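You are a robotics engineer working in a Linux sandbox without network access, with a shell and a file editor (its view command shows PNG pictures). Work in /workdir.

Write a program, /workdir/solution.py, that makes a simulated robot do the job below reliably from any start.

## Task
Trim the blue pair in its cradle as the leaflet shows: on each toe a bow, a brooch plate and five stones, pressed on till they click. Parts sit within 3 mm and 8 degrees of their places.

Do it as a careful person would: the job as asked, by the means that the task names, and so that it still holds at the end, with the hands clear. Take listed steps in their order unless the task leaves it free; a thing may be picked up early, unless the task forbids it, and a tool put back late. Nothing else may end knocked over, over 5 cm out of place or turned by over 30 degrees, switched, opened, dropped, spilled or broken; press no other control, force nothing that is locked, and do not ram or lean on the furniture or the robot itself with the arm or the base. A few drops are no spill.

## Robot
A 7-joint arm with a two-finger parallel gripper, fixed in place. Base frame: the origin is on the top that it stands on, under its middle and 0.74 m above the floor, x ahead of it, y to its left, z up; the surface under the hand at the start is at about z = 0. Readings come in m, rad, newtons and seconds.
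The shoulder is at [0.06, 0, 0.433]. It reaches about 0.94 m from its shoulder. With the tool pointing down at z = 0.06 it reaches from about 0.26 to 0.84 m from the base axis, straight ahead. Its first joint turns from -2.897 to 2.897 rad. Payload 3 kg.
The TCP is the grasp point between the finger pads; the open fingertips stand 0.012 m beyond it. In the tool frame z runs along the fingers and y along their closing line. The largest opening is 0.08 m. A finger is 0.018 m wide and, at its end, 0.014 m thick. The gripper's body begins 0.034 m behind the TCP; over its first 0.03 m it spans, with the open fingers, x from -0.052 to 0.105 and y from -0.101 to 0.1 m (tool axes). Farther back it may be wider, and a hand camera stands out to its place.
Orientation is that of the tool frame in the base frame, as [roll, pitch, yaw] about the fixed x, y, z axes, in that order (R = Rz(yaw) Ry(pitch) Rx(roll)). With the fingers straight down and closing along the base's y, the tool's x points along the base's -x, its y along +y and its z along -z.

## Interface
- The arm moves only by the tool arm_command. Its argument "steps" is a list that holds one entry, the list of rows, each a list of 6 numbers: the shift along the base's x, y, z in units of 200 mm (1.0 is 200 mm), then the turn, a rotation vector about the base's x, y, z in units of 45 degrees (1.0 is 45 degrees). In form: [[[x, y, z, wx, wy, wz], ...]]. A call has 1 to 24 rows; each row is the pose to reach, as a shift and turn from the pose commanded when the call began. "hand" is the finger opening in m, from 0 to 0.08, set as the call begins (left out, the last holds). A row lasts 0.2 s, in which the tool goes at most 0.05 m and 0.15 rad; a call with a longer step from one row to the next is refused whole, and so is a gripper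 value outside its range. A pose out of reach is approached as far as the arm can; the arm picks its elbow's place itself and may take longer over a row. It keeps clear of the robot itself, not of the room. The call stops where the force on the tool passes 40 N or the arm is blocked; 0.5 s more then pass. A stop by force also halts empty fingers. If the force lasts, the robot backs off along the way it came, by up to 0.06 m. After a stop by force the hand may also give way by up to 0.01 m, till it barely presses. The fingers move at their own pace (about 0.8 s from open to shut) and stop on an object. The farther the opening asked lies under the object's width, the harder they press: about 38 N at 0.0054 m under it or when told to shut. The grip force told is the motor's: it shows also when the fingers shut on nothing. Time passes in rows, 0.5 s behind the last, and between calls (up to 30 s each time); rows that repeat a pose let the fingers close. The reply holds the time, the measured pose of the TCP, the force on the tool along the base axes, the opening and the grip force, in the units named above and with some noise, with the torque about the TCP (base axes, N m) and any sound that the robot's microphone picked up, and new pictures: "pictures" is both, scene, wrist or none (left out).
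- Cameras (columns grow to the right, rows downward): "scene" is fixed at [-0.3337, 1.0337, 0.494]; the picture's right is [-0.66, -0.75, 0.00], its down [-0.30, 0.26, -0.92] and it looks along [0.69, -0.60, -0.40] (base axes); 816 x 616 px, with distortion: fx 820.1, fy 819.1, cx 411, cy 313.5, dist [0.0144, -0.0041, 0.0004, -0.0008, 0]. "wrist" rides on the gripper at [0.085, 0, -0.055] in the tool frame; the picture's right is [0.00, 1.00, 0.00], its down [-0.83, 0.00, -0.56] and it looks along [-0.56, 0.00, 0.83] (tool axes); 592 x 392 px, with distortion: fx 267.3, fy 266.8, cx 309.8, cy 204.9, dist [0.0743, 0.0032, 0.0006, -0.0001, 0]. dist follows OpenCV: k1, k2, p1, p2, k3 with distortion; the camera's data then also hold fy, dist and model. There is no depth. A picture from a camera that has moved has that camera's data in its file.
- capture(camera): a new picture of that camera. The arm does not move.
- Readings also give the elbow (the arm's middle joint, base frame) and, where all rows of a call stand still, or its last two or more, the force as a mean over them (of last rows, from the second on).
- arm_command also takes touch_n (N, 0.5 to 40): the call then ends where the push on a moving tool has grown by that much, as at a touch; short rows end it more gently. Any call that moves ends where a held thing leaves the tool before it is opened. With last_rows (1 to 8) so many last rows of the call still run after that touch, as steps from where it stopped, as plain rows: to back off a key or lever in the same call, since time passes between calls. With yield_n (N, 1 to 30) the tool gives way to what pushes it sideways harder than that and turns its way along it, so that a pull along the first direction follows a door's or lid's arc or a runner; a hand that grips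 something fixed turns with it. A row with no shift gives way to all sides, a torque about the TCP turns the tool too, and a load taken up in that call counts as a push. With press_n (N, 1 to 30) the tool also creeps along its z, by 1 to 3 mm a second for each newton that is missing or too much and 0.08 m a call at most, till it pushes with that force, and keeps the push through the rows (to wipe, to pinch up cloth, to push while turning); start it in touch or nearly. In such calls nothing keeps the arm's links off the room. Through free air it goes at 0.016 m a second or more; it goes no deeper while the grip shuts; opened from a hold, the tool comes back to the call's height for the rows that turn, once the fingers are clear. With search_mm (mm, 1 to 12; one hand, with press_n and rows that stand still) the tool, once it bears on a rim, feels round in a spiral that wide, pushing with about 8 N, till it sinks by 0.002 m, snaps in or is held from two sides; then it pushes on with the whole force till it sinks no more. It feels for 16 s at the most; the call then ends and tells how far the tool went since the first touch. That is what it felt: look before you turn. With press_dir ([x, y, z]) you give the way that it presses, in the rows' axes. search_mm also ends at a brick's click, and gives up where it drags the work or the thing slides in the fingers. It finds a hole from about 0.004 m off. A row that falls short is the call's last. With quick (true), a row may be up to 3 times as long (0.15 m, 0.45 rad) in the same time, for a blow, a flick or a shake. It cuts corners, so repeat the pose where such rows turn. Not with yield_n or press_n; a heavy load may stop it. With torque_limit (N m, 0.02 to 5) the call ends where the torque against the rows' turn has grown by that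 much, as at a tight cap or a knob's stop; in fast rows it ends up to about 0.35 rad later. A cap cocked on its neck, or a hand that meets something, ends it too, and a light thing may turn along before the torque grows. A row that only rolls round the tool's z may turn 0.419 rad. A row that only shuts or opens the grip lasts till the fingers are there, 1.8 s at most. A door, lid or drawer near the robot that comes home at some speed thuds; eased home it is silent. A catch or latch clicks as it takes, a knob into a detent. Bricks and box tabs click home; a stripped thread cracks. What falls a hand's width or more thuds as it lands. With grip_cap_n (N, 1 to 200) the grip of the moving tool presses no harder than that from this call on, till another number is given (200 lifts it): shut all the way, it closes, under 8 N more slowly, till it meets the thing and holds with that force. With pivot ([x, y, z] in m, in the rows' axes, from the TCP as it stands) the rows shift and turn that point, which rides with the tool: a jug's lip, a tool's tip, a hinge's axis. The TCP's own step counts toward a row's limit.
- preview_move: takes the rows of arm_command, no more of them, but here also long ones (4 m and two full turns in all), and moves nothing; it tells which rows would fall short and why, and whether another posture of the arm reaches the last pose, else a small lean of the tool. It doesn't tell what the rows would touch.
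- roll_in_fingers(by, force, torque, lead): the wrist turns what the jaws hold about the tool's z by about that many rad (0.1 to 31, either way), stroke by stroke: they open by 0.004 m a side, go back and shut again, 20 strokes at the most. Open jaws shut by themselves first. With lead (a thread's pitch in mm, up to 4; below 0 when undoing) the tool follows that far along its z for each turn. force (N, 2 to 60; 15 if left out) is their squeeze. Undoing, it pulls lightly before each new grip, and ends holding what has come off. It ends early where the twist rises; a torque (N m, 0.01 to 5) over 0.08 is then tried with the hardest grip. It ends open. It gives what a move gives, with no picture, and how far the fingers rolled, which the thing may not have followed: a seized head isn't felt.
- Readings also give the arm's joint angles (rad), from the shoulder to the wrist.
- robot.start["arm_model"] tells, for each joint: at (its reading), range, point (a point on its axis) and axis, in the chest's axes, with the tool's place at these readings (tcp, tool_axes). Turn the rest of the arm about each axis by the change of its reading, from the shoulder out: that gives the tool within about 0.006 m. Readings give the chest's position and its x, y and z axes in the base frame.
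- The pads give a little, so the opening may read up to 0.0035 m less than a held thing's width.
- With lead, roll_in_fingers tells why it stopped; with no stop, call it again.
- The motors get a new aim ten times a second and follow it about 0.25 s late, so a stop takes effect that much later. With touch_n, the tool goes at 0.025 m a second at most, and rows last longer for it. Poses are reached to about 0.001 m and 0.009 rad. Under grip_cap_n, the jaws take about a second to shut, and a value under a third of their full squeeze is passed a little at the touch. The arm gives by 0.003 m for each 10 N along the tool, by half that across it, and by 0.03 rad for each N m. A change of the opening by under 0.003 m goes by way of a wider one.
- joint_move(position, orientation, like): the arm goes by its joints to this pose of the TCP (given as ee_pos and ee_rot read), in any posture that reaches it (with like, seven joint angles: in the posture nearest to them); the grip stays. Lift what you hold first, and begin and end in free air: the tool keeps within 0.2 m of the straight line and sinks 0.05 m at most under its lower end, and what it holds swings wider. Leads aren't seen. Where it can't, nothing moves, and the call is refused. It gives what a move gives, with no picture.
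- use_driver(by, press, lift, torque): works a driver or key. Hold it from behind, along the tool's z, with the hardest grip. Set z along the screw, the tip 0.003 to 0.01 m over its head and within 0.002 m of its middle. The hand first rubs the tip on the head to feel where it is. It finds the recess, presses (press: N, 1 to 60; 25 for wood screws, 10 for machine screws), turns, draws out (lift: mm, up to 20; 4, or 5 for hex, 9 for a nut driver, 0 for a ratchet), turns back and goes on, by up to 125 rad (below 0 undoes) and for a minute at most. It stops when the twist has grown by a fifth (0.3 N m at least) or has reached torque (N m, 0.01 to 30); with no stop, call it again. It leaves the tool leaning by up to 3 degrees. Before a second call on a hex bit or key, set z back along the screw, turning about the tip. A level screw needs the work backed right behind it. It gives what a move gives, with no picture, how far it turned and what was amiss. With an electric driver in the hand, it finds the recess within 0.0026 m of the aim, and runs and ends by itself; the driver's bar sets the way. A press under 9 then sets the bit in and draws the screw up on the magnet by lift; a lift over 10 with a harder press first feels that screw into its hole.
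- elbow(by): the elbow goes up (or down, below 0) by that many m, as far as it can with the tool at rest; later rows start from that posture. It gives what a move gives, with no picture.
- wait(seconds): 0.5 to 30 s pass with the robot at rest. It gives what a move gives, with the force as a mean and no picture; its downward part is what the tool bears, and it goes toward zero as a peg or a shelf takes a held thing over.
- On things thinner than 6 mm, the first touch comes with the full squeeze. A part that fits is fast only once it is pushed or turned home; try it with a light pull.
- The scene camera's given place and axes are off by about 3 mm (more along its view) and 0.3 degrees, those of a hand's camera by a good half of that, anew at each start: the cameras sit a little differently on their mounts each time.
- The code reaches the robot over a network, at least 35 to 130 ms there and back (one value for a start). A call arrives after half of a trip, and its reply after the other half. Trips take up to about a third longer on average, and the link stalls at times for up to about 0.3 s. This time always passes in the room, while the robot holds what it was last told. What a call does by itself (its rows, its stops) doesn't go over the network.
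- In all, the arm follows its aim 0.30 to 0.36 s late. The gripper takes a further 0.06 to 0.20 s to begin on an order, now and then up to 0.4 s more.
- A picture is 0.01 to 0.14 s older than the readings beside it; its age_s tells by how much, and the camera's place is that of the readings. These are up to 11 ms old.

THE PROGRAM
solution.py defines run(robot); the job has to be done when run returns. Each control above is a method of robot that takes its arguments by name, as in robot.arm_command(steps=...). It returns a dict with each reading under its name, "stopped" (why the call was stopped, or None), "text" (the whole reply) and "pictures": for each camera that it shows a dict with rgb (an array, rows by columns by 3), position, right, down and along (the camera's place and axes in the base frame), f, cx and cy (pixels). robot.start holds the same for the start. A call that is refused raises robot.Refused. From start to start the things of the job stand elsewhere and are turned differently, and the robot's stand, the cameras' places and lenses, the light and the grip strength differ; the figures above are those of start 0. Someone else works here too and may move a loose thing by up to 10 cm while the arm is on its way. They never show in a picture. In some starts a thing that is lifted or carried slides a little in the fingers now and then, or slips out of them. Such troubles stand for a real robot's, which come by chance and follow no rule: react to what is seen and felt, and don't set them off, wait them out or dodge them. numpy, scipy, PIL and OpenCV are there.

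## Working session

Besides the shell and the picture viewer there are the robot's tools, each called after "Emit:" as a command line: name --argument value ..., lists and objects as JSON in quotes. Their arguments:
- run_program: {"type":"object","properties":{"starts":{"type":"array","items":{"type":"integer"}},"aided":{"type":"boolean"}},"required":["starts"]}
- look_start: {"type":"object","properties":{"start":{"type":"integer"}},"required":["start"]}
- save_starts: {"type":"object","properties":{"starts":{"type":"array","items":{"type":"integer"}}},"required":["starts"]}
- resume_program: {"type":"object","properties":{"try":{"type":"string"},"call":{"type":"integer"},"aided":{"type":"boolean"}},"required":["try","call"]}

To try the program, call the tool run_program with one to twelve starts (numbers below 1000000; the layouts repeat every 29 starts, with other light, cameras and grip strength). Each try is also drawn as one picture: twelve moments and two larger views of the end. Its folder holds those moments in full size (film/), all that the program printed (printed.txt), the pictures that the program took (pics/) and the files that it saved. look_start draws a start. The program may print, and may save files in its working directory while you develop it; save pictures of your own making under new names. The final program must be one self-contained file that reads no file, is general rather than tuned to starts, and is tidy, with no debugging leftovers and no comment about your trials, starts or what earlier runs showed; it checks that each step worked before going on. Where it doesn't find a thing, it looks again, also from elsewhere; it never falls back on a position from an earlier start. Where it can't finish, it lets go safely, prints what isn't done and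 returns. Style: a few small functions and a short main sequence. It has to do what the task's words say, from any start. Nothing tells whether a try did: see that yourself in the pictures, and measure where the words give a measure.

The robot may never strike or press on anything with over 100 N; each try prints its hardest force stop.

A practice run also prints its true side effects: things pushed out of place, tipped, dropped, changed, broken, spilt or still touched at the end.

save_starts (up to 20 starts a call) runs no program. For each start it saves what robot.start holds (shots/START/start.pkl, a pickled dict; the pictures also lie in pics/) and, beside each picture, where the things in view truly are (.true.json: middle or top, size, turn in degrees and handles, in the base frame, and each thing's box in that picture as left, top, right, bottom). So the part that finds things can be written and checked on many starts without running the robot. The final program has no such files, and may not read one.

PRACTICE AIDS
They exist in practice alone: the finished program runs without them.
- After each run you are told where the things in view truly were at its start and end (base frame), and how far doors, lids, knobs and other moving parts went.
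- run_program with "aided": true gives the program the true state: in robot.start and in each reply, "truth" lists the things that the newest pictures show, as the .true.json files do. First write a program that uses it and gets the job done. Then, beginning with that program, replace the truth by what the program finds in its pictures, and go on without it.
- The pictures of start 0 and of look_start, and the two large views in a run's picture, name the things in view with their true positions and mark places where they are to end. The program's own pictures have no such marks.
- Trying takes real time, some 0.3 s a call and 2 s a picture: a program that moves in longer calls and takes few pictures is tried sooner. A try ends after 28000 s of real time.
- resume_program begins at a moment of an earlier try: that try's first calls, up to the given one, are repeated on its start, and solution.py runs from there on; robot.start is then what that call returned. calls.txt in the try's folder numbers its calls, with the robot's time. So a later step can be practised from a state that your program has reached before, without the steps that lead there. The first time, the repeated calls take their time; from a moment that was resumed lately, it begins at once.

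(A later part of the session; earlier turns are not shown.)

```bash
cd /workdir && cat src/a_geometry.py src/b_vision.py src/c_things.py
```

```text
"""Trim the blue pair in its cradle: shoes, bows, brooch plates, pink stones, centre stones.

Lengths are in mm and angles in degrees. A pose is a 4 x 4 matrix. The hand's frame has z up
along the fingers, y along their closing line, and the wrist camera on its -x side.
"""
from dataclasses import dataclass
from functools import cache
from heapq import heappop, heappush
from itertools import islice, product

import cv2
import numpy as np
from scipy import ndimage
from scipy.spatial.transform import Rotation

inv = np.linalg.inv
norm = np.linalg.norm


class Setback(Exception):
    """A step did not work out."""


# ---------------------------------------------------------------- poses and solids

def pose(x=0.0, y=0.0, z=0.0, yaw=0.0, pitch=0.0, roll=0.0):
    turn = Rotation.from_euler('ZYX', [yaw, pitch, roll], degrees=True)
    return frame(turn.as_matrix(), (x, y, z))


def frame(axes, origin):
    place = np.eye(4)
    place[:3, :3], place[:3, 3] = axes, origin
    return place


def apply(place, points):
    return np.asarray(points) @ place[:3, :3].T + place[:3, 3]


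def raised(place, height):
    return frame(place[:3, :3], place[:3, 3] + (0, 0, height))


def angles(place):
    """Yaw, pitch and roll."""
    return Rotation.from_matrix(place[:3, :3]).as_euler('ZYX', degrees=True)


def heading(place):
    return np.degrees(np.arctan2(-place[0, 1], place[1, 1]))


def tilt(place):
    return np.degrees(np.arccos(np.clip(place[2, 2], -1, 1)))


def turn_between(start, end):
    return Rotation.from_matrix(end[:3, :3] @ start[:3, :3].T).as_rotvec(degrees=True)


def apart(one, other):
    """Distance as seen from above."""
    return norm(one[:2, 3] - other[:2, 3])


def blend(start, end, share):
    turn = Rotation.from_rotvec(share * turn_between(start, end), degrees=True).as_matrix()
    return frame(turn @ start[:3, :3], start[:3, 3] + share * (end[:3, 3] - start[:3, 3]))


def wrapped(angle, low=-180.0):
    return (angle - low) % 360 + low


def box(x, y, z, rounding=0.0):
    """A box by its three ranges; rounding widens it all round in plan."""
    ranges = np.array([x, y, z], float)
    return np.r_[ranges.mean(1), np.ptp(ranges, axis=1) / 2, rounding]


def pillar(x, y, radius, z):
    return box((x, x), (y, y), z, radius)


def gaps(boxes, points):
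    """How far each point keeps from each box, in plan and in height; negative inside."""
    gap = np.abs(points[..., None, :] - boxes[:, :3]) - boxes[:, 3:6]
    plan = gap[..., :2]
    plan = norm(np.maximum(plan, 0), axis=-1) + np.minimum(plan.max(-1), 0) - boxes[:, 6]
    return plan, gap[..., 2]


def skin(boxes, spacing):
    """Points that cover the faces of boxes."""
    points = []
    for block in boxes:
        half = block[3:6] + (block[6], block[6], 0)
        ticks = [np.linspace(-1, 1, int(np.ceil(2 * size / spacing)) + 1) for size in half]
        grid = np.array(list(product(*ticks)))
        grid = grid[np.abs(grid).max(1) == 1]
        if block[6]:
            grid[:, :2] /= np.maximum(norm(grid[:, :2], axis=1, keepdims=True), 1)
        points.append(block[:3] + grid * half)
    return np.vstack(points)


# ---------------------------------------------------------------- seeing outlines

# Weights on red, green and blue that set a colour off against what lies around it.
GOLD, YELLOW, PINK, GREEN = (0, 6, -9), (3, 1.5, -6.5), (3, -7.5, 4.5), (-3.3, 3.3, 0)
BLUE, WOOD, WHITE, DARK = (-3, 0, 3), (3, 0, -3), (0, 2.5, 2.5), (-1.2, -1.2, -1.2)


def outline(corners, colour, spacing, side=(0, 0), closed=True):
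    """Points along the rim of a coloured face that lies to the left of the corners' run.

    A row holds the point, the outward normal, the colour, and how far outward and upward
    the side face runs that shares this colour.
    """
    corners = np.array(corners, float)
    ends = np.roll(corners, -1, 0) if closed else corners[1:]
    rows = []
    for start, end in zip(corners, ends):
        along = end - start
        count = max(1, round(norm(along) / spacing))
        normal = np.array([along[1], -along[0], 0]) / norm(along[:2])
        rows += [np.r_[start + along * (i + 0.5) / count, normal, colour, side]
                 for i in range(count)]
    return np.array(rows)


def rectangle(x, y, z, length, width):
    return [(x + a * length / 2, y + b * width / 2, z)
            for a, b in ((1, -1), (1, 1), (-1, 1), (-1, -1))]


def arc(x, y, z, radius, start=0, end=345, count=24):
    return [(x + radius * np.cos(a), y + radius * np.sin(a), z)
            for a in np.radians(np.linspace(start, end, count))]


def moved(shape, place):
    return np.c_[apply(place, shape[:, :3]), shape[:, 3:6] @ place[:3, :3].T, shape[:, 6:]]


def contrast(inside, outside, colour):
    """About 1 or more where the inside has that colour and the outside has not."""
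    return ((inside - outside) * colour).sum(-1) / ((inside + outside).sum(-1) / 3 + 20)


class View:
    """A picture with the pose of its camera (x right, y down, z along)."""

    def __init__(self, picture, eye=None):
        self.eye = self.given_eye(picture) if eye is None else eye
        self.rgb = cv2.GaussianBlur(picture['rgb'].astype(np.float32), (0, 0), 0.6)
        self.focal = np.array([picture['f'], picture.get('fy', picture['f'])])
        self.centre = np.array([picture['cx'], picture['cy']])
        self.lens = picture.get('dist', np.zeros(5))

    @staticmethod
    def given_eye(picture):
        axes = np.array([picture['right'], picture['down'], picture['along']]).T
        return frame(Rotation.from_matrix(axes).as_matrix(), 1000 * np.array(picture['position']))

    def project(self, points):
        seen = apply(inv(self.eye), points)
        x, y = np.moveaxis(seen[..., :2] / np.maximum(seen[..., 2:], 1), -1, 0)
        k1, k2, p1, p2, k3 = self.lens
        r2 = np.minimum(x * x + y * y, 3)
        gain = 1 + r2 * (k1 + r2 * (k2 + r2 * k3)) + 2 * (p1 * y + p2 * x)
        return np.stack([x * gain + p2 * r2, y * gain + p1 * r2], -1) * self.focal + self.centre

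    def colours(self, pixels):
        """The colours at an array of pixel places; nan outside the picture."""
        return cv2.remap(self.rgb, pixels.astype(np.float32), None, cv2.INTER_LINEAR,
                         borderValue=(np.nan,) * 3)

    def hide(self, points):
        """Blank what a convex body covers."""
        corners = np.clip(self.project(points), -5000, 5000).astype(np.int32)
        mask = cv2.fillConvexPoly(np.zeros(self.rgb.shape[:2], np.uint8), cv2.convexHull(corners), 1)
        self.rgb[mask > 0] = np.nan


def plan_grid(about, reach, step):
    """Points of a level grid that reaches so far along a pose's x and y."""
    ticks = [step * np.arange(-(size // step), size // step + 1) for size in reach]
    return apply(about, np.stack(np.meshgrid(*ticks, 0, indexing='ij'), -1)[:, :, 0])


def peaks(score, spacing, least):
    """The cells of a score's local maxima, best first."""
    cells = np.argwhere((score == ndimage.maximum_filter(score, spacing)) & (score > least))
    return sorted(map(tuple, cells), key=lambda cell: -score[cell])


def scan(view, shape, about, reach, step, yaws, least):
    """Level poses within reach of a pose where the picture shows a shape, as (score, pose)."""
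    shape = shape[::1 + len(shape) // 90]
    rim = int(norm(shape[:, :2], axis=1).max() / step) + 3
    grid = plan_grid(about, np.add(reach, (rim + 0.01) * step), step)
    rows, columns = np.subtract(grid.shape[:2], 2 * rim)

    @cache
    def layer(level, colour):
        rgb = view.colours(view.project(grid + (0, 0, level * step)))
        rgb = (rgb[:-1, :-1] + rgb[1:, :-1] + rgb[:-1, 1:] + rgb[1:, 1:]) / 4
        return np.stack([rgb @ np.float32(colour), rgb.mean(-1) + 10])

    @cache
    def edges(level, colour, across):
        inside = layer(level, colour)
        outside = np.roll(inside, across, (1, 2))
        return np.nan_to_num(np.clip((inside[0] - outside[0]) / (inside[1] + outside[1]), -1, 1))

    layers = [(round(row[2] / step), tuple(row[6:9])) for row in shape]
    best, best_yaw = np.full((rows, columns), -1.0), np.zeros((rows, columns))
    for yaw in yaws:
        turned = moved(shape, pose(yaw=yaw))
        inner, outer = (np.floor(turned[:, :2] / step + side * turned[:, 3:5]).astype(int) + rim
                        for side in (-1.4, 1.4))
        score = np.zeros((rows, columns), np.float32)
        for key, (i, j), across in zip(layers, inner.tolist(), (inner - outer).tolist()):
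            score += edges(*key, tuple(across))[i:i + rows, j:j + columns]
        best_yaw[score > best] = yaw
        best = np.maximum(best, score)
    best /= len(shape)
    return [(best[i, j], pose(*grid[i + rim, j + rim], heading(about) + best_yaw[i, j]))
            for i, j in peaks(best, rim, least)]


def spots(view, colour, about, reach, least):
    """Where the picture shows a speck of a colour on a level, as (score, pose)."""
    grid = plan_grid(about, reach, 2.0)
    rgb = cv2.GaussianBlur(view.colours(view.project(grid)), (5, 5), 1.0)
    ring = np.round(arc(0, 0, 0, 7, 0, 330, 12))[:, :2].astype(int)
    rises = [contrast(rgb, np.roll(rgb, shift, (0, 1)), np.float32(colour)) for shift in ring]
    score = np.sort(np.nan_to_num(rises), 0)[2]
    return [(score[cell], pose(*grid[cell])) for cell in peaks(score, 9, least)]


def silhouette(shape, eye):
    """The rim's points, or those across the side face where these stand farther out."""
    sight = eye - shape[:, :3]
    ahead = (sight * shape[:, 3:6]).sum(1)
    farther = shape[:, 9] * sight[:, 2] > shape[:, 10] * ahead
    side = shape[:, 9:10] * shape[:, 3:6] + shape[:, 10:] * (0, 0, 1)
    return shape[:, :3] + farther[:, None] * side


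def find_edges(view, shape, place, reach):
    """Pair a placed shape's silhouette with the edges that the picture shows within reach of it.

    Gives the points that have an edge, the edges' pixels and normals, and the count in view.
    """
    eye = apply(inv(place), view.eye[:3, 3])
    points = silhouette(shape, eye)
    pixels = view.project(apply(place, points))
    along = view.project(apply(place, points + np.cross(shape[:, 3:6], (0, 0, 0.1)))) - pixels
    normals = along[:, ::-1] * (1, -1) / norm(along, axis=1, keepdims=True)
    span = np.clip(reach * view.focal[0] / norm(eye), 2, 16)
    offsets = np.arange(-np.ceil(span) - 1.5, np.ceil(span) + 1.6, 0.5)
    profile = view.colours(pixels[:, None] + offsets[:, None] * normals[:, None])
    strength = contrast(profile[:, :-4], profile[:, 4:], shape[:, None, 6:9])
    in_view = np.isfinite(strength).all(1)
    rise = ((profile[:, :-4] - profile[:, 4:]) * shape[:, None, 6:9]).sum(-1)
    offsets, rows = offsets[2:-2], np.arange(len(shape))
    crest = (rise[:, 1:-1] >= rise[:, :-2]) & (rise[:, 1:-1] > rise[:, 2:])
    merit = crest * strength[:, 1:-1] * (1 - 0.5 * (offsets[1:-1] / span) ** 2)
    peak = 1 + np.nan_to_num(merit).argmax(1)
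    keep = in_view & crest[rows, peak - 1] & (strength[rows, peak] > 0.22)
    before, at, after = (rise[rows, peak + k][keep] for k in (-1, 0, 1))
    shift = offsets[peak[keep]] + 0.25 * (before - after) / (before - 2 * at + after)
    return points[keep], pixels[keep] + shift[:, None] * normals[keep], normals[keep], in_view.sum()


def settle(misfit, step):
    """One robust Gauss-Newton update of parameters that are expected near 0, within about 1."""
    miss = misfit(step)
    slope = np.array([(misfit(step + nudge) - miss) / 1e-3 for nudge in 1e-3 * np.eye(len(step))])
    change = np.zeros(len(step))
    for scale in (8, 4, 2, 1, 0.7, 0.7):
        weighted = slope / (1 + ((miss + change @ slope) / scale) ** 2)
        change = np.linalg.solve(weighted @ slope.T + np.eye(len(step)), -weighted @ miss - step)
    return step + change


def fit(shape, place, views, slack, reach=3.0, mount_slack=()):
    """Lay a shape on the edges that the views show; gives its pose and the share that matches.

    slack is how far each of pose()'s arguments may be off. With mount_slack the cameras'
    common mounting error is fitted too, and the views are corrected by it.
    """
    slack = np.r_[slack, np.zeros(6 - len(slack)), mount_slack]
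    eyes = [view.eye for view in views]

    def misfit(step):
        change = step * slack
        trial, mount = place @ pose(*change[:6]), pose(*change[6:])
        misses = []
        for view, eye, (points, pixels, normals, _) in zip(views, eyes, edges):
            view.eye = eye @ mount
            misses.append(((view.project(apply(trial, points)) - pixels) * normals).sum(1))
        return np.concatenate(misses)

    step, fitted = np.zeros(len(slack)), place
    for share in (1, 0.6, 0.3, 0.3):
        edges = [find_edges(view, shape, fitted, share * reach) for view in views]
        step = settle(misfit, step)
        fitted, misses = place @ pose(*(step * slack)[:6]), misfit(step)
    in_view = max(sum(found[3] for found in edges), len(shape) * len(views) / 3)
    return fitted, (np.abs(misses) < 1.2).sum() / in_view


# ---------------------------------------------------------------- the things of the job

@dataclass(eq=False)
class Kind:
    """What a sort of thing looks like and takes up, in a frame at the middle of its underside."""
    name: str
    shape: np.ndarray
    solid: list
    symmetry: int = 360     # the turn after which it looks the same
    step: float = 2.0       # grid on which it is looked for

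    def __post_init__(self):
        self.solid = np.array(self.solid)
        self.radius = norm(self.shape[:, :2], axis=1).max()

    @property
    def yaws(self):
        return np.arange(0, self.symmetry, min(15, 1.5 * np.degrees(self.step / self.radius)))

    @property
    def turns(self):
        return [pose(yaw=yaw) for yaw in range(0, 360, self.symmetry)]


@dataclass(eq=False)
class Part(Kind):
    holds: tuple = ()       # (cost, pose of the fingertips, width between them)
    travel: float = 0.0     # way from meeting its post, pin or socket until it is seated
    push: float = 10.0      # force that seats it, N
    distance: float = 100.0  # height from which it is looked at closely
    fallen: tuple = ()      # (shape, pose) of the other ways in which it comes to rest


def shoe_kind(name, outward, sticker):
    """The frame lies under the post, with x towards the heel."""
    vamp = [(45, 38), (28, 38), (10, 35), (-10, 28), (-30, 18), (-50, 7.5), (-66, -2.5),
            (-50, -13), (-30, -23), (-10, -32), (10, -36), (28, -37), (42, -35)]
    vamp = [(x, outward * y, 12) for x, y in vamp[::outward]]
    label = [(x, y, z + 0.3 * (x - 141.9)) for x, y, z in arc(141.9, outward * 0.9, 62.5, 11)]
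    shape = np.vstack([outline(rectangle(0, 0, 44.5, 15.5, 21.5), GOLD, 1.5, side=(0, -5)),
                       outline(label, sticker, 3), outline(vamp, BLUE, 8, closed=False)])
    solid = [box((-66, -25), (-20, 20), (0, 29)), box((-25, -9), (-32, 32), (0, 39)),
             box((-9, 16), (-37, 37), (0, 44.5)), box((16, 85), (-38, 38), (0, 38)),
             box((85, 123), (-27, 27), (0, 58)), box((123, 182), (-32, 32), (0, 108)),
             box((-3, 3), (-3, 3), (0, 59.5))]
    return Part(name, shape, solid, step=3.0, holds=[(0, pose(86, outward * 3.5, 20), 50)],
                travel=18.0, push=4.0, distance=150.0)


def bow_kind():
    quarter = [(7.5, 0), (7.5, 8.5), (7, 8.6), (13.6, 30.5), (13.7, 33), (12, 35.4), (9, 36.3)]
    half = quarter + [(-x, y) for x, y in quarter[:0:-1]]
    rim = [(side * x, side * y, 6) for side in (1, -1) for x, y in half]
    solid = [box((-7.5, 7.5), (-9, 9), (0, 6)), box((-11, 11), (-22, 22), (0, 6))]
    solid += [box((-14, 14), sorted((side * 22, side * 37)), (0, 6)) for side in (1, -1)]
    return Part('bow', outline(rim, WHITE, 2, side=(0, -5)), solid, symmetry=180,
                holds=[(0, pose(z=1.2, yaw=90), 15)], travel=14.5)


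def plate_kind():
    lobe = outline(arc(12, 12, 3, 7.5, -90, 180, 18), GOLD, 2, side=(0, -3), closed=False)
    flank = outline([(12, -4.5, 3), (12, 4.5, 3)], GOLD, 2, side=(0, -3), closed=False)
    shape = np.vstack([moved(np.vstack([lobe, flank]), pose(yaw=yaw)) for yaw in range(0, 360, 90)])
    solid = [pillar(x, y, radius, (0, top)) for x, y in PINS for radius, top in ((7.5, 3), (2, 8))]
    solid.append(box((-12, 12), (-12, 12), (0, 3)))
    holds = [(0, pose(z=-2.5), 37), (8, pose(z=0.6), 37), (6, pose(z=-2, yaw=45), 49)]
    return Part('brooch plate', shape, solid, symmetry=90, step=1.5, holds=holds, travel=8.5)


def stone_kind(name, colour, girth, cup, height, gem, bore, holds):
    """A gem in a gold cup of some radius and height, with a bore underneath."""
    girdle = outline(arc(0, 0, cup, gem, 0, 350, 36), colour, gem, side=(-0.15 * gem, 0.38 * gem))
    cup_rim = [(cup / 2, girth), (-cup / 2, girth), (-cup / 2, -girth), (cup / 2, -girth)]
    crown = [(cup / 2, -gem), (height - cup / 2, -0.6 * gem), (height - cup / 2, 0.6 * gem),
             (cup / 2, gem)]
    on_side = np.vstack([outline([(*p, girth) for p in cup_rim], GOLD, girth / 4, closed=False),
                         outline([(*p, girth) for p in crown], colour, girth / 4)])
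    on_head = np.vstack([outline(arc(0, 0, height, girth), GOLD, girth, side=(0, -cup)),
                         outline(arc(0, 0, height, bore), DARK, bore)])
    fallen = [(on_side, pose(-cup / 2, 0, girth, pitch=90)), (on_head, pose(z=height, pitch=180))]
    return Part(name, girdle, [pillar(0, 0, girth, (0, height))], symmetry=15, step=gem / 4,
                holds=[(0, tips, 2 * girth) for tips in holds], travel=5.5, push=20.0, fallen=fallen)


def cradle_kind():
    """x points from the toes to the heels, y to the right shoe's side."""
    faces = [outline(rectangle(0, 0, 18, 260, 230), WOOD, 12, side=(0, -18)),
             outline(arc(-113, 92, 18, 11), YELLOW, 6), outline(arc(-113, -92, 18, 11), GREEN, 6)]
    solid = [box((-130, 130), (-115, 115), (0, 18))]
    for y in (57.5, -57.5):
        faces.append(outline(rectangle(97, y, 26, 38, 38), DARK, 6, side=(0, -8)))
        solid.append(box((78, 116), (y - 19, y + 19), (0, 26)))
    solid += [pillar(-87.3, y, 5, (0, 36)) for y in (-85, -26.7, 26.7, 85)]
    return Kind('cradle', np.vstack(faces), solid, step=4.0)


def mat_kind():
    """x points away from the robot. Long edges that run on past the corners count against it."""
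    faces = [outline(rectangle(0, 0, MAT_TOP, 380, 972), BLUE, 15)]
    for side, (start, end) in product((1, -1), ((500, 650), (-650, -500))):
        run = [(side * 190, side * start, MAT_TOP), (side * 190, side * end, MAT_TOP)]
        faces.append(outline(run, WOOD, 15, closed=False))
    return Kind('mat', np.vstack(faces), [box((-190, 190), (-486, 486), (-50, MAT_TOP))],
                symmetry=180, step=8.0)


def leaflet_kind():
    """The frame lies at the middle of its foot; it leans back along x, towards a wall."""
    rim = [(60, 210, 104), (0, 210, 0), (0, -210, 0), (60, -210, 104)]
    sides = [outline(rim[k:k + 2], (-3, 0, 4), 5, closed=False) for k in (0, 2)]
    solid = [box((x, 220), (-213, 213), (0, 1.73 * x + 9)) for x in range(0, 155, 5)]
    return Kind('leaflet', np.vstack(sides + [outline(rim[1:3], WHITE, 15, closed=False)]),
                solid + [box((200, 400), (-2000, 2000), (0, 2000))], step=4.0)


PINS = ((12, 12), (-12, 12), (-12, -12), (12, -12))
MAT_TOP = 9.0
RACK = Kind('rack', outline(rectangle(0, 0, 3, 270, 55), WOOD, 6, side=(0, -3)),
            [box((-137, 137), (-28, 28), (0, 3)), box((-137, 137), (-11.5, 11.5), (0, 12))],
            symmetry=180, step=3.0)
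MAT, LEAFLET, CRADLE = mat_kind(), leaflet_kind(), cradle_kind()
LEFT_SHOE, RIGHT_SHOE = shoe_kind('left shoe', -1, GREEN), shoe_kind('right shoe', 1, YELLOW)
BOW, PLATE = bow_kind(), plate_kind()
PINK_STONE = stone_kind('pink stone', PINK, girth=6.5, cup=7.9, height=11, gem=5.75, bore=2.4,
                        holds=[pose(3, 0, 2), pose(-3, 0, 2)])
GREEN_STONE = stone_kind('centre stone', GREEN, girth=9, cup=14, height=19, gem=7.7, bore=4.2,
                         holds=[pose(z=11.7)])
SHOES, STONES = (LEFT_SHOE, RIGHT_SHOE), (PINK_STONE, GREEN_STONE)


@dataclass(eq=False)
class Thing:
    """A thing that lies loose, or rides on a parent: the cradle, another part or the arm."""
    kind: Kind
    local: np.ndarray
    parent: object = None
    score: float = 1.0      # how clearly it was seen

    @property
    def place(self):
        return self.local if self.parent is None else self.parent.place @ self.local

    @property
    def middle(self):
        return apply(self.place, self.kind.solid[:, :3].mean(0))

    def seen_at(self, place):
        self.local = place if self.parent is None else inv(self.parent.place) @ place

    def hand_to(self, parent):
        place, self.parent = self.place, parent
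        self.seen_at(place)
```

```bash
cd /workdir && cat src/d_arm.py src/e_bench.py
```

```text
# ---------------------------------------------------------------- the arm

SHOULDER = np.array([60.0, 0.0, 433.0])
STRETCH = (217.0, 716.0)    # least and greatest distance from the shoulder to the wrist
TWIST = (-142.0, 232.0)     # range of the hand's yaw against the arm's direction
EASY_TWIST = (-95.0, 185.0)
TIP = 12.3                  # the fingertips stand this far beyond the hand's origin
GIVE = np.array([0.15, 0.15, 0.3])  # mm per N
FINGER = np.vstack([skin([box((-9, 9), (0, 14), (-TIP, 8))], 4.5),
                    skin([box((-11, 11), (4, 28), (14, 34))], 10)])
BODY = np.vstack([skin([box((-26, 26), (-105, 105), (31, 110)), box((26, 54), (-26, 26), (42, 85)),
                        box((-103, -70), (-26, 26), (45, 90)),
                        box((-115, -100), (-26, 26), (63, 90))], 16),
                  skin([pillar(0, 0, 52, (110, 160)), pillar(0, 0, 100, (160, 260))], 35)])


def fingers(opening):
    finger = FINGER + (0, opening / 2, 0)
    return finger, finger * (1, -1, 1)


def stretch(hand):
    up = hand[:3, 2]
    flange = hand[:3, 3] + 207 * up - SHOULDER
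    outward = flange * (1, 1, 0)
    outward -= up * (outward @ up)
    return norm(flange - 88 * outward / norm(outward))


def polar(hand):
    """Azimuth, radius, height, twist, pitch and roll."""
    x, y, _ = hand[:3, 3] - SHOULDER
    azimuth, (yaw, pitch, roll) = np.degrees(np.arctan2(y, x)), angles(hand)
    return np.array([azimuth, np.hypot(x, y), hand[2, 3], yaw - azimuth, pitch, roll])


def from_polar(azimuth, radius, z, twist, pitch, roll):
    """That pose, drawn in or pushed out as far as the arm's reach asks."""
    outward = np.array([np.cos(np.radians(azimuth)), np.sin(np.radians(azimuth)), 0])
    hand = pose(*(SHOULDER + radius * outward)[:2], z, azimuth + twist, pitch, roll)
    for _ in range(100):
        short = np.clip(stretch(hand), STRETCH[0] - 1, STRETCH[1] + 1) - stretch(hand)
        if short == 0:
            break
        hand[:3, 3] += 2 * np.sign(short) * outward
    return hand


def sweep(*corners):
    """The rows that lead from one polar pose to the next, round the robot."""
    path = []
    for start, end in zip(corners, corners[1:]):
        change = end - start
        way = np.hypot(np.radians(change[0]) * max(start[1], end[1]), norm(change[1:3]))
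        count = int(max(way / 36, norm([change[0] + change[3], *change[4:]]) / 7.5)) + 1
        path += [from_polar(*(start + change * (k + 1) / count)) for k in range(count)]
    return path


def straight(start, end, stride=36.0):
    count = int(max(norm(end[:3, 3] - start[:3, 3]) / stride, norm(turn_between(start, end)) / 7.5))
    return [blend(start, end, (k + 1) / (count + 1)) for k in range(count + 1)]


class Arm:
    """The robot's controls in terms of absolute hand poses."""

    def __init__(self, robot):
        self.robot, self.load, self.clicked = robot, None, False
        self.note(robot.start)
        self.start = self.aim = self.place
        self.mount = inv(self.place) @ View.given_eye(robot.start['pictures']['wrist'])

    def note(self, reply):
        tool = Rotation.from_euler('xyz', reply['ee_rot']).as_matrix()
        self.place = frame(tool * (-1, 1, -1), 1000 * np.array(reply['ee_pos']))
        self.width = 1000 * reply['grip_width']
        self.wrist = -np.degrees(reply['joint angles'][6])
        self.clicked |= any(line.startswith('heard') and ('snap' in line or 'click' in line)
                            for line in reply['text'].splitlines())
        self.reply = reply

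    def load_parts(self):
        """Points on each box of what the fingers hold, in the hand's frame."""
        load = self.load
        boxes = load.kind.solid if load else ()
        return [apply(load.local, skin([block], 4 + load.kind.radius / 8)) for block in boxes]

    def view(self, blanked=True):
        """The wrist's latest picture, by default without the fingers and what they hold."""
        view = View(self.reply['pictures']['wrist'], self.place @ self.mount)
        for points in (*fingers(self.width), *self.load_parts()) if blanked else ():
            view.hide(apply(self.place, points))
        return view

    def polar(self, hand):
        """Polar pose with the twist by which the wrist gets there."""
        values = polar(hand)
        nearest = wrapped(values[3], self.wrist - 180)
        values[3] = nearest if TWIST[0] < nearest < TWIST[1] else wrapped(nearest, -135)
        return values

    def effort(self, hand):
        """How unwelcome a pose is, for the wrist's way and strain and for nearness to the base."""
        _, radius, _, twist, _, _ = self.polar(hand)
        strain = abs(twist - np.clip(twist, *EASY_TWIST))
        return abs(twist - self.wrist) / 120 + strain / 8 + max(0, 320 - radius) / 30

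    def rows(self, path):
        rows, last = [], np.zeros(3)
        for hand in path:
            turn = turn_between(self.aim, hand)
            last = min(turn, turn * (1 - 360 / max(norm(turn), 1e-6)), key=lambda t: norm(t - last))
            rows.append([*(hand[:3, 3] - self.aim[:3, 3]) / 200, *last / 45])
        return [np.array(rows).tolist()]

    def can_follow(self, path):
        path = path[::-1][::1 + len(path) // 24][::-1]
        return 'fall short' not in self.robot.preview_move(steps=self.rows(path))['text']

    def follow(self, path, opening=None, picture=False, **options):
        """Go through the poses; False where something ended the motion early."""
        if opening is not None:
            options['hand'] = opening / 1000
        chunks = -(-len(path) // 24)
        for k in range(chunks):
            part = path[k * len(path) // chunks:(k + 1) * len(path) // chunks]
            pictures = 'wrist' if picture and k == chunks - 1 else 'none'
            self.note(self.robot.arm_command(steps=self.rows(part), pictures=pictures, **options))
            ended = bool(self.reply['stopped']) or 'out of reach' in self.reply['text']
            self.aim = self.place if ended or 'press_n' in options else part[-1]
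            if ended:
                return False
        return True

    def travel(self, path, opening=None, picture=False):
        """Follow a path through free air and come to rest."""
        if not self.follow(path + [path[-1]] * 2, opening, picture):
            raise Setback(f"the arm was stopped: {self.reply['stopped'] or 'out of reach'}")
        strayed = norm(self.place[:3, 3] - self.aim[:3, 3]) > 2.5
        self.aim = blend(self.aim, self.place, 1 if strayed else 0.25)

    def home_in(self, goal):
        """Correct what is left between the hand and a pose that it has gone to."""
        for _ in range(2):
            if apart(self.place, goal) > 0.5:
                self.aim = blend(self.aim, self.place, 0.7)
                self.travel(straight(self.aim, goal))

    def ease(self):
        """Give way until the hand no longer presses on anything."""
        self.follow([self.aim] * 2)
        force = np.array(self.reply['wrist_force'])
        if norm(force) > 3:
            self.follow([pose(*GIVE * force) @ self.aim] * 3)
        self.aim = self.place

    def feel_to(self, goal, force, stride=2.0):
        """Go slowly towards a pose; False if the hand met that force first."""
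        return self.follow(straight(self.aim, goal, stride), touch_n=force)

    def press(self, force, search):
        """Press down, feeling round for the hole if need be."""
        self.follow([self.aim] * 3, press_n=force, search_mm=search, press_dir=[0, 0, -1])

    def rise(self, height, picture=False):
        self.travel(straight(self.aim, raised(self.aim, height), 10), picture=picture)

    def grip(self, opening):
        self.follow([self.aim] * 2, opening)

    def reset_posture(self):
        """Bring elbow and forearm back into the arm's plane, with the hand ending where it is."""
        azimuth, _, _, twist, _, _ = np.radians(self.polar(self.place))
        self.note(self.robot.joint_move(position=self.reply['ee_pos'],
                                        orientation=self.reply['ee_rot'],
                                        like=[azimuth, 0, 0, 2.5, 0, 0.6, -twist]))
        self.aim = self.place


# ---------------------------------------------------------------- moving about the bench

ROOM = Kind('table and robot stand', MAT.shape,
            [box((-2000, 2000), (-2000, 2000), (-50, 0)), box((-210, 155), (-125, 220), (0, 102)),
             pillar(*SHOULDER[:2], 105, (0, 540))])


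class Bench:
    """The arm, the things known to be on the table, and collision-free moves among them."""

    def __init__(self, robot):
        self.arm = Arm(robot)
        self.things = [Thing(ROOM, pose())]
        self.barren = []    # points where a close look found nothing

    def loose(self, *kinds):
        return [thing for thing in self.things if thing.kind in kinds and thing.parent is None]

    def forget(self, things):
        self.things = [thing for thing in self.things if thing not in things]

    def floor(self, point):
        """Height of the surface on which something would lie at a point."""
        tops = [0.0]
        for thing in self.loose(MAT, RACK, CRADLE):
            boxes = thing.kind.solid
            under = gaps(boxes, apply(inv(thing.place), point))[0] < 0
            tops += list(thing.place[2, 3] + (boxes[:, 2] + boxes[:, 5])[under])
        return round(max(tops), 1)

    def gauge(self, ignored=None):
        """A function that tells how far points keep from everything not carried, up to 40 mm."""
        solids = []
        for thing in self.things:
            if thing is not ignored and thing.parent is not self.arm and thing.score > 0.36:
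                boxes = thing.kind.solid
                half = boxes[:, 3:6] + boxes[:, 6:] + 40
                solids.append((inv(thing.place), boxes, (boxes[:, :3] - half).min(0),
                               (boxes[:, :3] + half).max(0)))

        def clearance(points, sideways=False):
            least, middle = 40.0, points.mean(0)
            radius = norm(points - middle, axis=1).max()
            for into, boxes, low, high in solids:
                centre = apply(into, middle)
                if norm(centre - np.clip(centre, low, high)) < radius:
                    local = apply(into, points)
                    plan, height = gaps(boxes, local[((local > low) & (local < high)).all(1)])
                    distances = plan[height < 0.3] if sideways else np.maximum(plan, height)
                    least = distances.min(initial=least)
            return least
        return clearance

    def moving_points(self, opening=None, loaded=True):
        """The hand and its load, in the hand's frame."""
        load = self.arm.load_parts() if loaded else ()
        return np.vstack([BODY, *fingers(opening or self.arm.width), *load])

    def route(self, goal, opening=None):
        """Rows that go up as far as needed, across, and down to a pose."""
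        start, end = self.arm.polar(self.arm.aim), self.arm.polar(goal)
        points, clearance = self.moving_points(max(opening or 0, self.arm.width)), self.gauge()
        margin = np.clip(0.2 * apart(self.arm.aim, goal) + 0.1 * abs(end[3] - start[3]), 6, 35)
        routes = []
        for lift, radius in product((0, 15, 30, 50, 75, 100, 130, 170, 220, 280), (0, 450)):
            over = np.array([start, (start + end) / 2, end])
            over[:, 2] = np.maximum(over[:, 2], min(start[2], end[2]) + lift)
            over[1, 1:3] = radius or over[1, 1], over[::2, 2].mean()
            across = sweep(*over) if radius else sweep(*over[::2])
            path = [from_polar(*over[0])] + across
            room = min(clearance(apply(blend(one, other, share), points))
                       for one, other in zip(path, across) for share in (0, 0.5, 1))
            up = sweep(start, over[0]) if over[0, 2] > start[2] + 1 else []
            down = sweep(over[2], end) if over[2, 2] > end[2] + 1 else []
            routes.append((min(room, margin) - lift / 40 - bool(radius),
                           up + up[-1:] + across + across[-1:] * bool(down) + down))
            if room > margin:
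                break
        return max(routes, key=lambda option: option[0])[1]

    def withdraw(self):
        """Back away upwards into an easy posture."""
        arm = self.arm
        arm.follow(self.route(from_polar(polar(arm.aim)[0], 450, 330, 45, 0, 0)))
        if arm.place[2, 3] > 200:
            arm.reset_posture()

    def go(self, goal, opening=None, picture=False):
        path = self.route(goal, opening)
        if not self.arm.can_follow(path):
            self.withdraw()
            path = self.route(goal, opening)
        self.arm.travel(path, opening, picture)

    def ranked(self, options, least, ample, ignored=None, loaded=False):
        """Those (cost, hand pose, opening) that are in reach and free, the best first.

        The hand must keep the least clearance, and should keep an ample one sideways.
        """
        clearance, queue = self.gauge(ignored), []
        points = cache(lambda opening: self.moving_points(opening, loaded))
        for number, (cost, hand, _) in enumerate(options):
            if STRETCH[0] <= stretch(hand) <= STRETCH[1]:
                heappush(queue, (cost + self.arm.effort(hand), number, False))
        while queue:
            cost, number, checked = heappop(queue)
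            _, hand, opening = options[number]
            placed = apply(hand, points(opening))
            if checked:
                yield cost, hand, opening
            elif clearance(placed) >= least:
                tight = max(0, 1 - clearance(placed, sideways=True) / ample)
                heappush(queue, (cost + 12 * tight ** 2, number, True))

    def choose(self, ranked, purpose):
        """The first of some ranked options that the arm can really take: hand pose and opening."""
        for _, hand, opening in islice(ranked, 12):
            _, radius, _, twist, _, _ = self.arm.polar(hand)
            plain = tilt(hand) < 3 and radius > 350 and EASY_TWIST[0] < twist < EASY_TWIST[1]
            if plain or self.arm.can_follow(self.route(hand)):
                return hand, opening
        raise Setback(f'the hand finds no room to {purpose}')

    def look(self, point, height, slant, yaw=None, lean=0, sides=(0,)):
        """The wrist's view of a point from a height above it, a slant off the vertical."""
        options, opening = [], None if self.arm.load else 80
        for turn, tip, extra, side in product(range(0, 360, 15), (0, 12, -12, 25),
                                              (1, 1.25, 1.6, 2.2), sides):
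            eye = np.array([-height * np.tan(np.radians(slant)), side, height])
            hand = (pose(*point, (yaw or 0) + turn, tip) @ pose(*extra * eye, pitch=lean)
                    @ pose(*-self.arm.mount[:3, 3]))
            astray = 0 if yaw is None else abs(wrapped(turn)) / 15
            options.append((astray + abs(tip) / 8 + 10 * (extra - 1), hand, opening))
        hand, _ = self.choose(self.ranked(options, 8, 15, loaded=True), 'look')
        self.go(hand, opening, picture=True)
        return self.arm.view()
```

```bash
cd /workdir && cat src/f_find.py src/g_handle.py src/h_main.py
```

```text
# ---------------------------------------------------------------- finding things

WORK_AREA = (400, 620)      # about the middle of the mat
STATIONS = list(product((-230, 70), (-340, 0, 340)))


def matches(views, kind, about, reach, least, yaws=None):
    """Where the views show a kind of thing, as (score, pose, view), the best first."""
    step, yaws = max(kind.step, 3), kind.yaws if yaws is None else yaws
    found = [(score, place, view) for view in views
             for score, place in scan(view, kind.shape, about, reach, step, yaws, least)]
    return sorted(found, key=lambda match: -match[0])


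def find(views, kind, about, reach, yaws=None):
    """The pose of the one large thing of a kind."""
    for _, place, _ in matches(views, kind, about, reach, 0.2, yaws)[:3]:
        place, quality = fit(kind.shape, place, views, (10, 10, 0, 2), 2 * kind.step)
        if quality > 0.4:
            return place
    raise Setback(f'the {kind.name} is not in view')


def find_mat(views, about):
    place = find(views, MAT, about, (450, 450))
    return place if place[:2, 0] @ place[:2, 3] > 0 else place @ pose(yaw=180)


def overviews(bench, mat):
    return [bench.look(mat[:3, 3], 600, 5, heading(mat), lean) for lean in (30, 14)]


def note_lead(bench, kind, score, place, view):
    """Note a match as a loose thing, unless something known holds that spot or hides it."""
    point, size = place[:3, 3], kind.solid[0, 2] + kind.solid[0, 5]
    ray = (view.eye[:3, 3] - point) / (view.eye[2, 3] - point[2])
    floor = bench.floor(point) if kind.radius < 50 else point[2]
    middle = point + ray * (floor + 0.7 * size - point[2]) if kind in STONES else point
    start = np.r_[middle[:2], floor + 5]
    if bench.gauge()(start + np.outer(np.arange(0, 250, 5), ray)) > 3.5:
        doubt = sum(norm(spot[:2] - middle[:2]) < 15 for spot in bench.barren)
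        doubt += kind in STONES and floor > MAT_TOP
        bench.things.append(Thing(kind, pose(*middle[:2], floor, heading(place)), None,
                                  score * 0.3 ** doubt))
        return True
    return False


def take_stock(bench, views):
    """Replace what is known of the loose things by what some wide views show."""
    for thing in bench.loose(MAT, LEAFLET):
        thing.seen_at(fit(thing.kind.shape, thing.place, views, (3, 3, 0, 0.3), 8)[0])
    mat, cradle = bench.loose(MAT)[0].place, bench.loose(CRADLE)[0]
    place = find(views, CRADLE, raised(mat, MAT_TOP), WORK_AREA)
    if np.abs(place - cradle.place).max() > 6 or abs(angles(inv(place) @ cradle.place)[0]) > 2:
        cradle.seen_at(place)
    bench.forget(bench.loose(RACK, *SHOES, BOW, PLATE, *STONES))
    for kinds, level, most in ((SHOES, 9, 1), ([RACK], 9, 1), ([BOW], 18, 2), ([PLATE], 18, 2)):
        found = [(kind, *match) for kind in kinds
                 for match in matches(views, kind, raised(mat, level), WORK_AREA, 0.4)]
        for kind, *match in sorted(found, key=lambda match: -match[1]):
            known = sum(thing.kind is kind for thing in bench.things)
            if known < most + sum(thing.score < 0.3 for thing in bench.loose(kind)):
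                note_lead(bench, kind, *match)
    for kind, colour, weight in ((GREEN_STONE, GREEN, 1), (PINK_STONE, PINK, 1),
                                 (PINK_STONE, GOLD, 0.4)):
        found = [(weight * score, place, view) for view in views
                 for score, place in spots(view, colour, raised(mat, 18), WORK_AREA, 0.25 / weight)]
        for match in sorted(found, key=lambda match: -match[0]):
            note_lead(bench, kind, *match)


def survey(bench, closely=False):
    mat = bench.loose(MAT)[0].place
    if closely:
        views = [bench.look(apply(mat, (x, y, MAT_TOP)), 330, 15, lean=12) for x, y in STATIONS]
    else:
        views = overviews(bench, mat)
    take_stock(bench, views)


def calibrate(bench):
    """Find how the wrist camera really sits, by looking at the cradle from three sides."""
    arm, cradle = bench.arm, bench.loose(CRADLE)[0]
    views = [bench.look(cradle.middle, 190, 30, polar(cradle.place)[0] + twist)
             for twist in (-70, 45, 160)]
    place = cradle.place
    for reach in (7, 2):
        place, quality = fit(CRADLE.shape, place, views, (5, 5, 0.5, 2), reach,
                             mount_slack=(3, 3, 3, 0.3, 0.3, 0.3))
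    if quality < 0.45:
        raise Setback('the cradle was not seen clearly')
    cradle.seen_at(place)
    arm.mount = inv(arm.place) @ views[-1].eye


def explore(bench, attempt):
    """Find the mat, the leaflet, the cradle and the parts."""
    azimuth = polar(bench.arm.start)[0] + (0, 40, -40)[attempt % 3]
    ahead = pose(*SHOULDER[:2], yaw=azimuth) @ pose(380)
    mat = find_mat([bench.look(ahead[:3, 3], 650, 3, azimuth, 26)], ahead)
    views = overviews(bench, mat)
    mat = find_mat(views, mat)
    leaflet = find(views[1:], LEAFLET, mat @ pose(200), (40, 400), yaws=[0])
    cradle = find(views, CRADLE, raised(mat, MAT_TOP), WORK_AREA)
    bench.things[1:] = [Thing(MAT, mat), Thing(LEAFLET, leaflet), Thing(CRADLE, cradle)]
    take_stock(bench, views)
    calibrate(bench)
    survey(bench)


def sightings(bench, view, kinds, point, reach):
    """The small parts that a close view shows about a point, the clearest first."""
    def levels(centre, spread):
        return {bench.floor(centre + (x, y, 0)) for x, y in product((-spread, 0, spread), repeat=2)}

    found = []
    for kind, level in product(kinds, levels(point, reach / 2)):
        for shape, rest in [(kind.shape, pose()), *kind.fallen]:
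            yaws = kind.yaws if tilt(rest) != 90 else range(0, 360, 15)
            about = pose(*point[:2], level)
            for _, place in scan(view, shape, about, (reach, reach), kind.step / 1.5, yaws, 0.4)[:4]:
                place, quality = fit(shape, place, [view], (2, 2, 0, 8), 2.5)
                if quality > 0.55 and level in levels(place[:3, 3], 3):
                    found.append(Thing(kind, place @ rest, None, 1 + quality))
    distinct = []
    for thing in sorted(found, key=lambda thing: -thing.score):
        if all(norm(thing.middle - other.middle) > 1.8 * thing.kind.radius for other in distinct):
            distinct.append(thing)
    return distinct


def examine_small(bench, lead):
    """Put what a close look shows in the place of a lead and of its neighbours."""
    kinds, point = STONES if lead.kind in STONES else [lead.kind], lead.middle
    view = bench.look(point, lead.kind.distance, 20)
    for thing in bench.loose(MAT, RACK):
        thing.seen_at(fit(thing.kind.shape, thing.place, [view], (1.5, 1.5, 0, 0.2), 4)[0])
    found = sightings(bench, view, kinds, point, 40)
    bench.forget([thing for thing in bench.loose(*kinds) if norm(thing.middle - point) < 33
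                  or any(norm(thing.middle - seen.middle) < 18 for seen in found)])
    bench.things += found
    return [thing for thing in found if norm(thing.middle - point) < 25]


def measure_shoe(bench, shoe):
    """The pose of a shoe by two close looks from its toe, and how well it matches."""
    kind, place = shoe.kind, shoe.place
    views = [bench.look(apply(place, (55, 0, 45)), kind.distance, slant, heading(place))
             for slant in (22, 38)]
    found = matches(views, kind, place, (25, 25), 0.4, yaws=range(-16, 17, 2))
    place = fit(kind.shape, found[0][1] if found else place, views, (4, 4, 4, 3, 3, 2), 6)[0]
    return fit(kind.shape, place, views, (2, 2, 2, 2, 2, 2))


def locate(bench, kind):
    """A loose part of a kind, as a close look has just shown it."""
    def promise(thing):
        return min(thing.score, 0.7) * (1 if thing.kind is kind else 0.5 * (thing.score < 0.7))

    for _ in range(5):
        leads = bench.loose(*STONES) if kind in STONES else bench.loose(kind)
        lead = max(leads, default=None,
                   key=lambda thing: promise(thing) - abs(polar(thing.place)[1] - 480) / 2000)
        if lead is None or promise(lead) == 0:
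            break
        if kind in SHOES:
            lead.local, quality = measure_shoe(bench, lead)
            found = [lead] if quality > 0.45 else []
        else:
            found = examine_small(bench, lead)
        for thing in found:
            if thing.kind is kind:
                return thing
        if not found:
            bench.barren.append(lead.place[:3, 3])
            bench.forget([lead])
            if lead.score > 0.5:
                break
    raise Setback(f'no {kind.name} was found')


# ---------------------------------------------------------------- handling parts

LEANS = (0, 8, -8, 15, -15, 22, -22, 32, 45)


def grip_at(tips, lean):
    """The hand's pose with its fingertips at a pose, leaning about their closing line."""
    hand = pose(pitch=lean)
    contact, lowest = apply(hand, [(np.clip(lean / 4, -9, 9), 0, -TIP), (9 * np.sign(lean), 0, -TIP)])
    return tips @ pose(-contact[0], 0, -lowest[2]) @ hand


def seat_options(bench, kind, grip, site, width):
    """The ways to bring a part to its site with the hand at a given pose on the part."""
    hands = [site @ turn @ grip for turn in kind.turns]
    options = [(0, hand, width + 5) for hand in hands if tilt(hand) < 35]
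    return bench.ranked(options, least=0.3, ample=4)


def uprighting_lean(held):
    """The hand's lean in which what it holds stands most upright."""
    return min(range(-22, 46), key=lambda lean: tilt(pose(pitch=lean) @ held))


def pick_options(bench, part, site):
    """Grips on a part; those that cannot seat it, so that it must be set down first, cost more."""
    kind, place, options = part.kind, part.place, []
    upright, holds, turns = tilt(place) < 20, list(kind.holds), kind.turns
    if kind in STONES:
        holds = holds * upright + [(1, pose(x, 0, 1.8), holds[0][2]) for x in (0, 3, -3)]
    if not upright:
        lowest = apply(place, skin(kind.solid, 3))[:, 2].min()
        place = pose(*part.middle[:2], lowest, np.degrees(np.arctan2(place[1, 2], place[0, 2])))
        turns = [pose(), pose(yaw=180)] if tilt(part.place) < 135 else turns
    for (cost, tips, width), lean in product(holds, LEANS):
        grip = grip_at(tips, lean)
        seating = next(seat_options(bench, kind, grip, site, width), None) if upright else None
        for turn, (slack, haste) in product(turns, ((15, 0), (7, 2))):
            hand = place @ turn @ grip
            onward = seating[0] if seating else 20
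            if not upright:
                held = inv(hand) @ part.place
                onward = tilt(pose(pitch=uprighting_lean(held)) @ held) / 2
            options.append((cost + haste + abs(lean) / 5 + onward, hand, width + slack))
    return options


def let_go(bench):
    """Open the fingers, and leave what they held where it is."""
    arm = bench.arm
    arm.ease()
    arm.grip(min(80, arm.width + 10))
    arm.load.hand_to(None)
    arm.load = None


def pick(bench, part, site):
    arm = bench.arm
    ranked = bench.ranked(pick_options(bench, part, site), least=0.3, ample=5, ignored=part)
    hand, opening = bench.choose(ranked, f'grip the {part.kind.name}')
    bench.go(raised(hand, 12 + 0.25 * part.kind.radius + 8 * (part.kind is GREEN_STONE)), opening)
    arm.home_in(hand)
    if not arm.feel_to(hand, 4, stride=4):
        arm.ease()
        if arm.place[2, 3] > hand[2, 3] + 2:
            raise Setback(f'the fingers met something above the {part.kind.name}')
    arm.grip(0)
    if not 4 < opening - arm.width < 19.5:
        arm.grip(opening)
        raise Setback(f'the fingers did not close on the {part.kind.name}')
    part.hand_to(arm)
    arm.load = part
    arm.rise(25)


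def set_down(bench):
    """Stand what the hand holds on a free spot of the mat, as upright as it can."""
    arm, part, mat = bench.arm, bench.arm.load, bench.loose(MAT)[0].place
    points, middle = bench.moving_points(), apply(inv(arm.place), part.middle)
    lean, options = uprighting_lean(part.local), []
    for yaw in range(0, 360, 30):
        hand = pose(yaw=yaw, pitch=lean)
        hand[:3, 3] = *-apply(hand, middle)[:2], MAT_TOP + 3 - apply(hand, points)[:, 2].min()
        reach = np.abs(apply(hand, np.vstack(arm.load_parts()))[:, :2]).max(0) + 25
        for spot in plan_grid(mat, (190, 486) - reach, 35).reshape(-1, 3):
            there = pose(*spot, heading(mat)) @ hand
            cost = abs(polar(there)[1] - 470) / 40 + apart(there, arm.place) / 200
            options.append((cost, there, arm.width + 10))
    hand, _ = bench.choose(bench.ranked(options, 1.5, 30, loaded=True), 'set a part down')
    bench.go(raised(hand, 12))
    arm.feel_to(raised(hand, -8), 2)
    let_go(bench)
    arm.rise(40)
    yaw = heading(part.place) if tilt(part.place) < 45 else 0
    part.local = pose(*part.place[:2, 3], MAT_TOP, yaw)


def check_load(arm, reach):
    """Measure how the part sits in the fingers; gives how far that is from what was thought."""
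    part = arm.load
    grip = inv(part.local)
    pivot = pose(*grip[:3, 3], heading(grip))
    slack = (3, 1, 3) if part.kind in STONES else (3, 0.6, 3, 2, 4, 0.5)
    place, quality = fit(moved(part.kind.shape, inv(pivot)), part.place @ pivot,
                         [arm.view(blanked=False)], slack, reach)
    if quality < 0.3:
        raise Setback(f'the {part.kind.name} is not between the fingers as it should be')
    shift = (place @ inv(pivot))[:3, 3] - part.place[:3, 3]
    part.seen_at(place @ inv(pivot))
    return shift


def check_host(bench, host, view):
    """Measure where the cradle, or a part on it, really is."""
    shapes = [moved(thing.kind.shape, thing.local) for thing in bench.things
              if thing.parent is host and thing.kind in STONES]
    slack = (2, 2, 0, 1 if host.kind in (CRADLE, *SHOES) else 4)
    place, quality = fit(np.vstack([host.kind.shape, *shapes]), host.place, [view], slack)
    if quality < 0.3:
        raise Setback(f'the {host.kind.name} is not where it was')
    host.seen_at(place)


def seat(bench, host, slot):
    """Put the held part on its host and press it home."""
    arm, part, kind = bench.arm, bench.arm.load, bench.arm.load.kind

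    def plan():
        ranked = seat_options(bench, kind, inv(part.local), host.place @ slot, arm.width)
        return bench.choose(ranked, f'seat the {kind.name}')[0]

    hand = plan()
    yaw, lean, _ = angles(hand)
    if kind in SHOES:
        view = bench.look(host.middle, 300, 25, yaw, sides=(230, -230))
    else:
        view = bench.look((host.place @ slot)[:3, 3], kind.distance, 18 - lean, yaw, lean)
    check_load(arm, 5)
    check_host(bench, host, view)
    hand = plan()
    bench.go(raised(hand, kind.travel + 5))
    arm.home_in(hand)
    arm.clicked = False
    arm.feel_to(raised(hand, -6), 2.5)
    if kind not in SHOES and (arm.place[2, 3] - hand[2, 3] > kind.travel / 2 or kind in STONES):
        if not arm.clicked:
            arm.press(kind.push, search=3)
    arm.ease()
    if arm.place[2, 3] - hand[2, 3] > 2.5 or (kind in STONES and not arm.clicked):
        raise Setback(f'the {kind.name} did not go home')
    let_go(bench)
    part.parent = host
    part.local = min((slot @ turn for turn in kind.turns),
                     key=lambda local: norm(turn_between(host.place @ local, part.local)))


# ---------------------------------------------------------------- the job

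@dataclass(eq=False)
class Step:
    name: str
    kind: Kind
    host: object = None     # the step whose part this one's goes on
    slot: np.ndarray = None
    part: Thing = None


def leaflet_steps(cradle):
    """Shoes, bows, brooch plates, pink stones, centre stones."""
    shoes = [Step(kind.name, kind, cradle, pose(-60.5, y, 18))
             for kind, y in zip(SHOES, (-57.5, 57.5))]
    bows = [Step(f'bow on the {shoe.name}', BOW, shoe, pose(z=45)) for shoe in shoes]
    plates = [Step(f'brooch plate on the {bow.host.name}', PLATE, bow, pose(z=6)) for bow in bows]
    stones = [Step(f'{kind.name} on the {plate.name}', kind, plate, pose(x, y, 3))
              for kind, places in ((PINK_STONE, PINS), (GREEN_STONE, [(0, 0)]))
              for plate in plates for x, y in places]
    return shoes + bows + plates + stones


def fetch(bench, kind, site):
    """End with a part of a kind in a grip that can seat it."""
    arm = bench.arm
    for _ in range(4):
        if arm.load is None:
            pick(bench, locate(bench, kind), site)
        if next(seat_options(bench, kind, inv(arm.load.local), site, arm.width), None):
            return
        set_down(bench)
    raise Setback(f'the {kind.name} could not be gripped upright')


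def verify(bench, part):
    """Look whether a part that was let go of sits in its place."""
    arm, kind = bench.arm, part.kind
    if kind in SHOES:
        arm.rise(90)
        place, quality = measure_shoe(bench, part)
    else:
        arm.rise(50, picture=True)
        place, quality = fit(kind.shape, part.place, [arm.view()], (2, 2, 0, 5), 4)
    error = inv(part.place) @ place
    turned = 0 if kind in STONES else norm(turn_between(pose(), error))
    if quality < 0.35 or norm(error[:3, 3]) > 2.8 or turned > 7:
        part.hand_to(None)
        raise Setback(f'the {kind.name} does not sit in its place')
    if kind not in STONES:
        part.seen_at(place)


def do_step(bench, step, attempt):
    if attempt and bench.arm.load and attempt % 2 == 0:
        set_down(bench)
    if attempt and not bench.arm.load:
        survey(bench, closely=attempt % 3 == 0)
    host = step.host.part
    fetch(bench, step.kind, host.place @ step.slot)
    part = bench.arm.load
    seat(bench, host, step.slot)
    verify(bench, part)
    step.part = part


def recover(bench):
    arm = bench.arm
    arm.ease()
    if arm.load and arm.width < 4:
        bench.forget([arm.load])
        arm.load = None
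    arm.follow(straight(arm.aim, raised(arm.aim, 25), 8))
    bench.withdraw()


def persist(bench, action, *arguments):
    """Try something until it works, with a fresh look round after each setback."""
    for attempt in range(6):
        try:
            if attempt:
                recover(bench)
            action(bench, *arguments, attempt)
            return True
        except (Setback, bench.arm.robot.Refused) as setback:
            print(f'Setback: {setback}')
    return False


def run(robot):
    bench, cradle = Bench(robot), Step('cradle', CRADLE)
    steps = leaflet_steps(cradle)
    if persist(bench, explore):
        cradle.part = bench.loose(CRADLE)[0]
        for step in steps:
            if not persist(bench, do_step, step):
                break
    recover(bench)
    undone = [step.name for step in steps if step.part is None]
    print(f'Not done: {undone[0]} and the {len(undone) - 1} steps after it' if undone else 'Both shoes are trimmed.')
```

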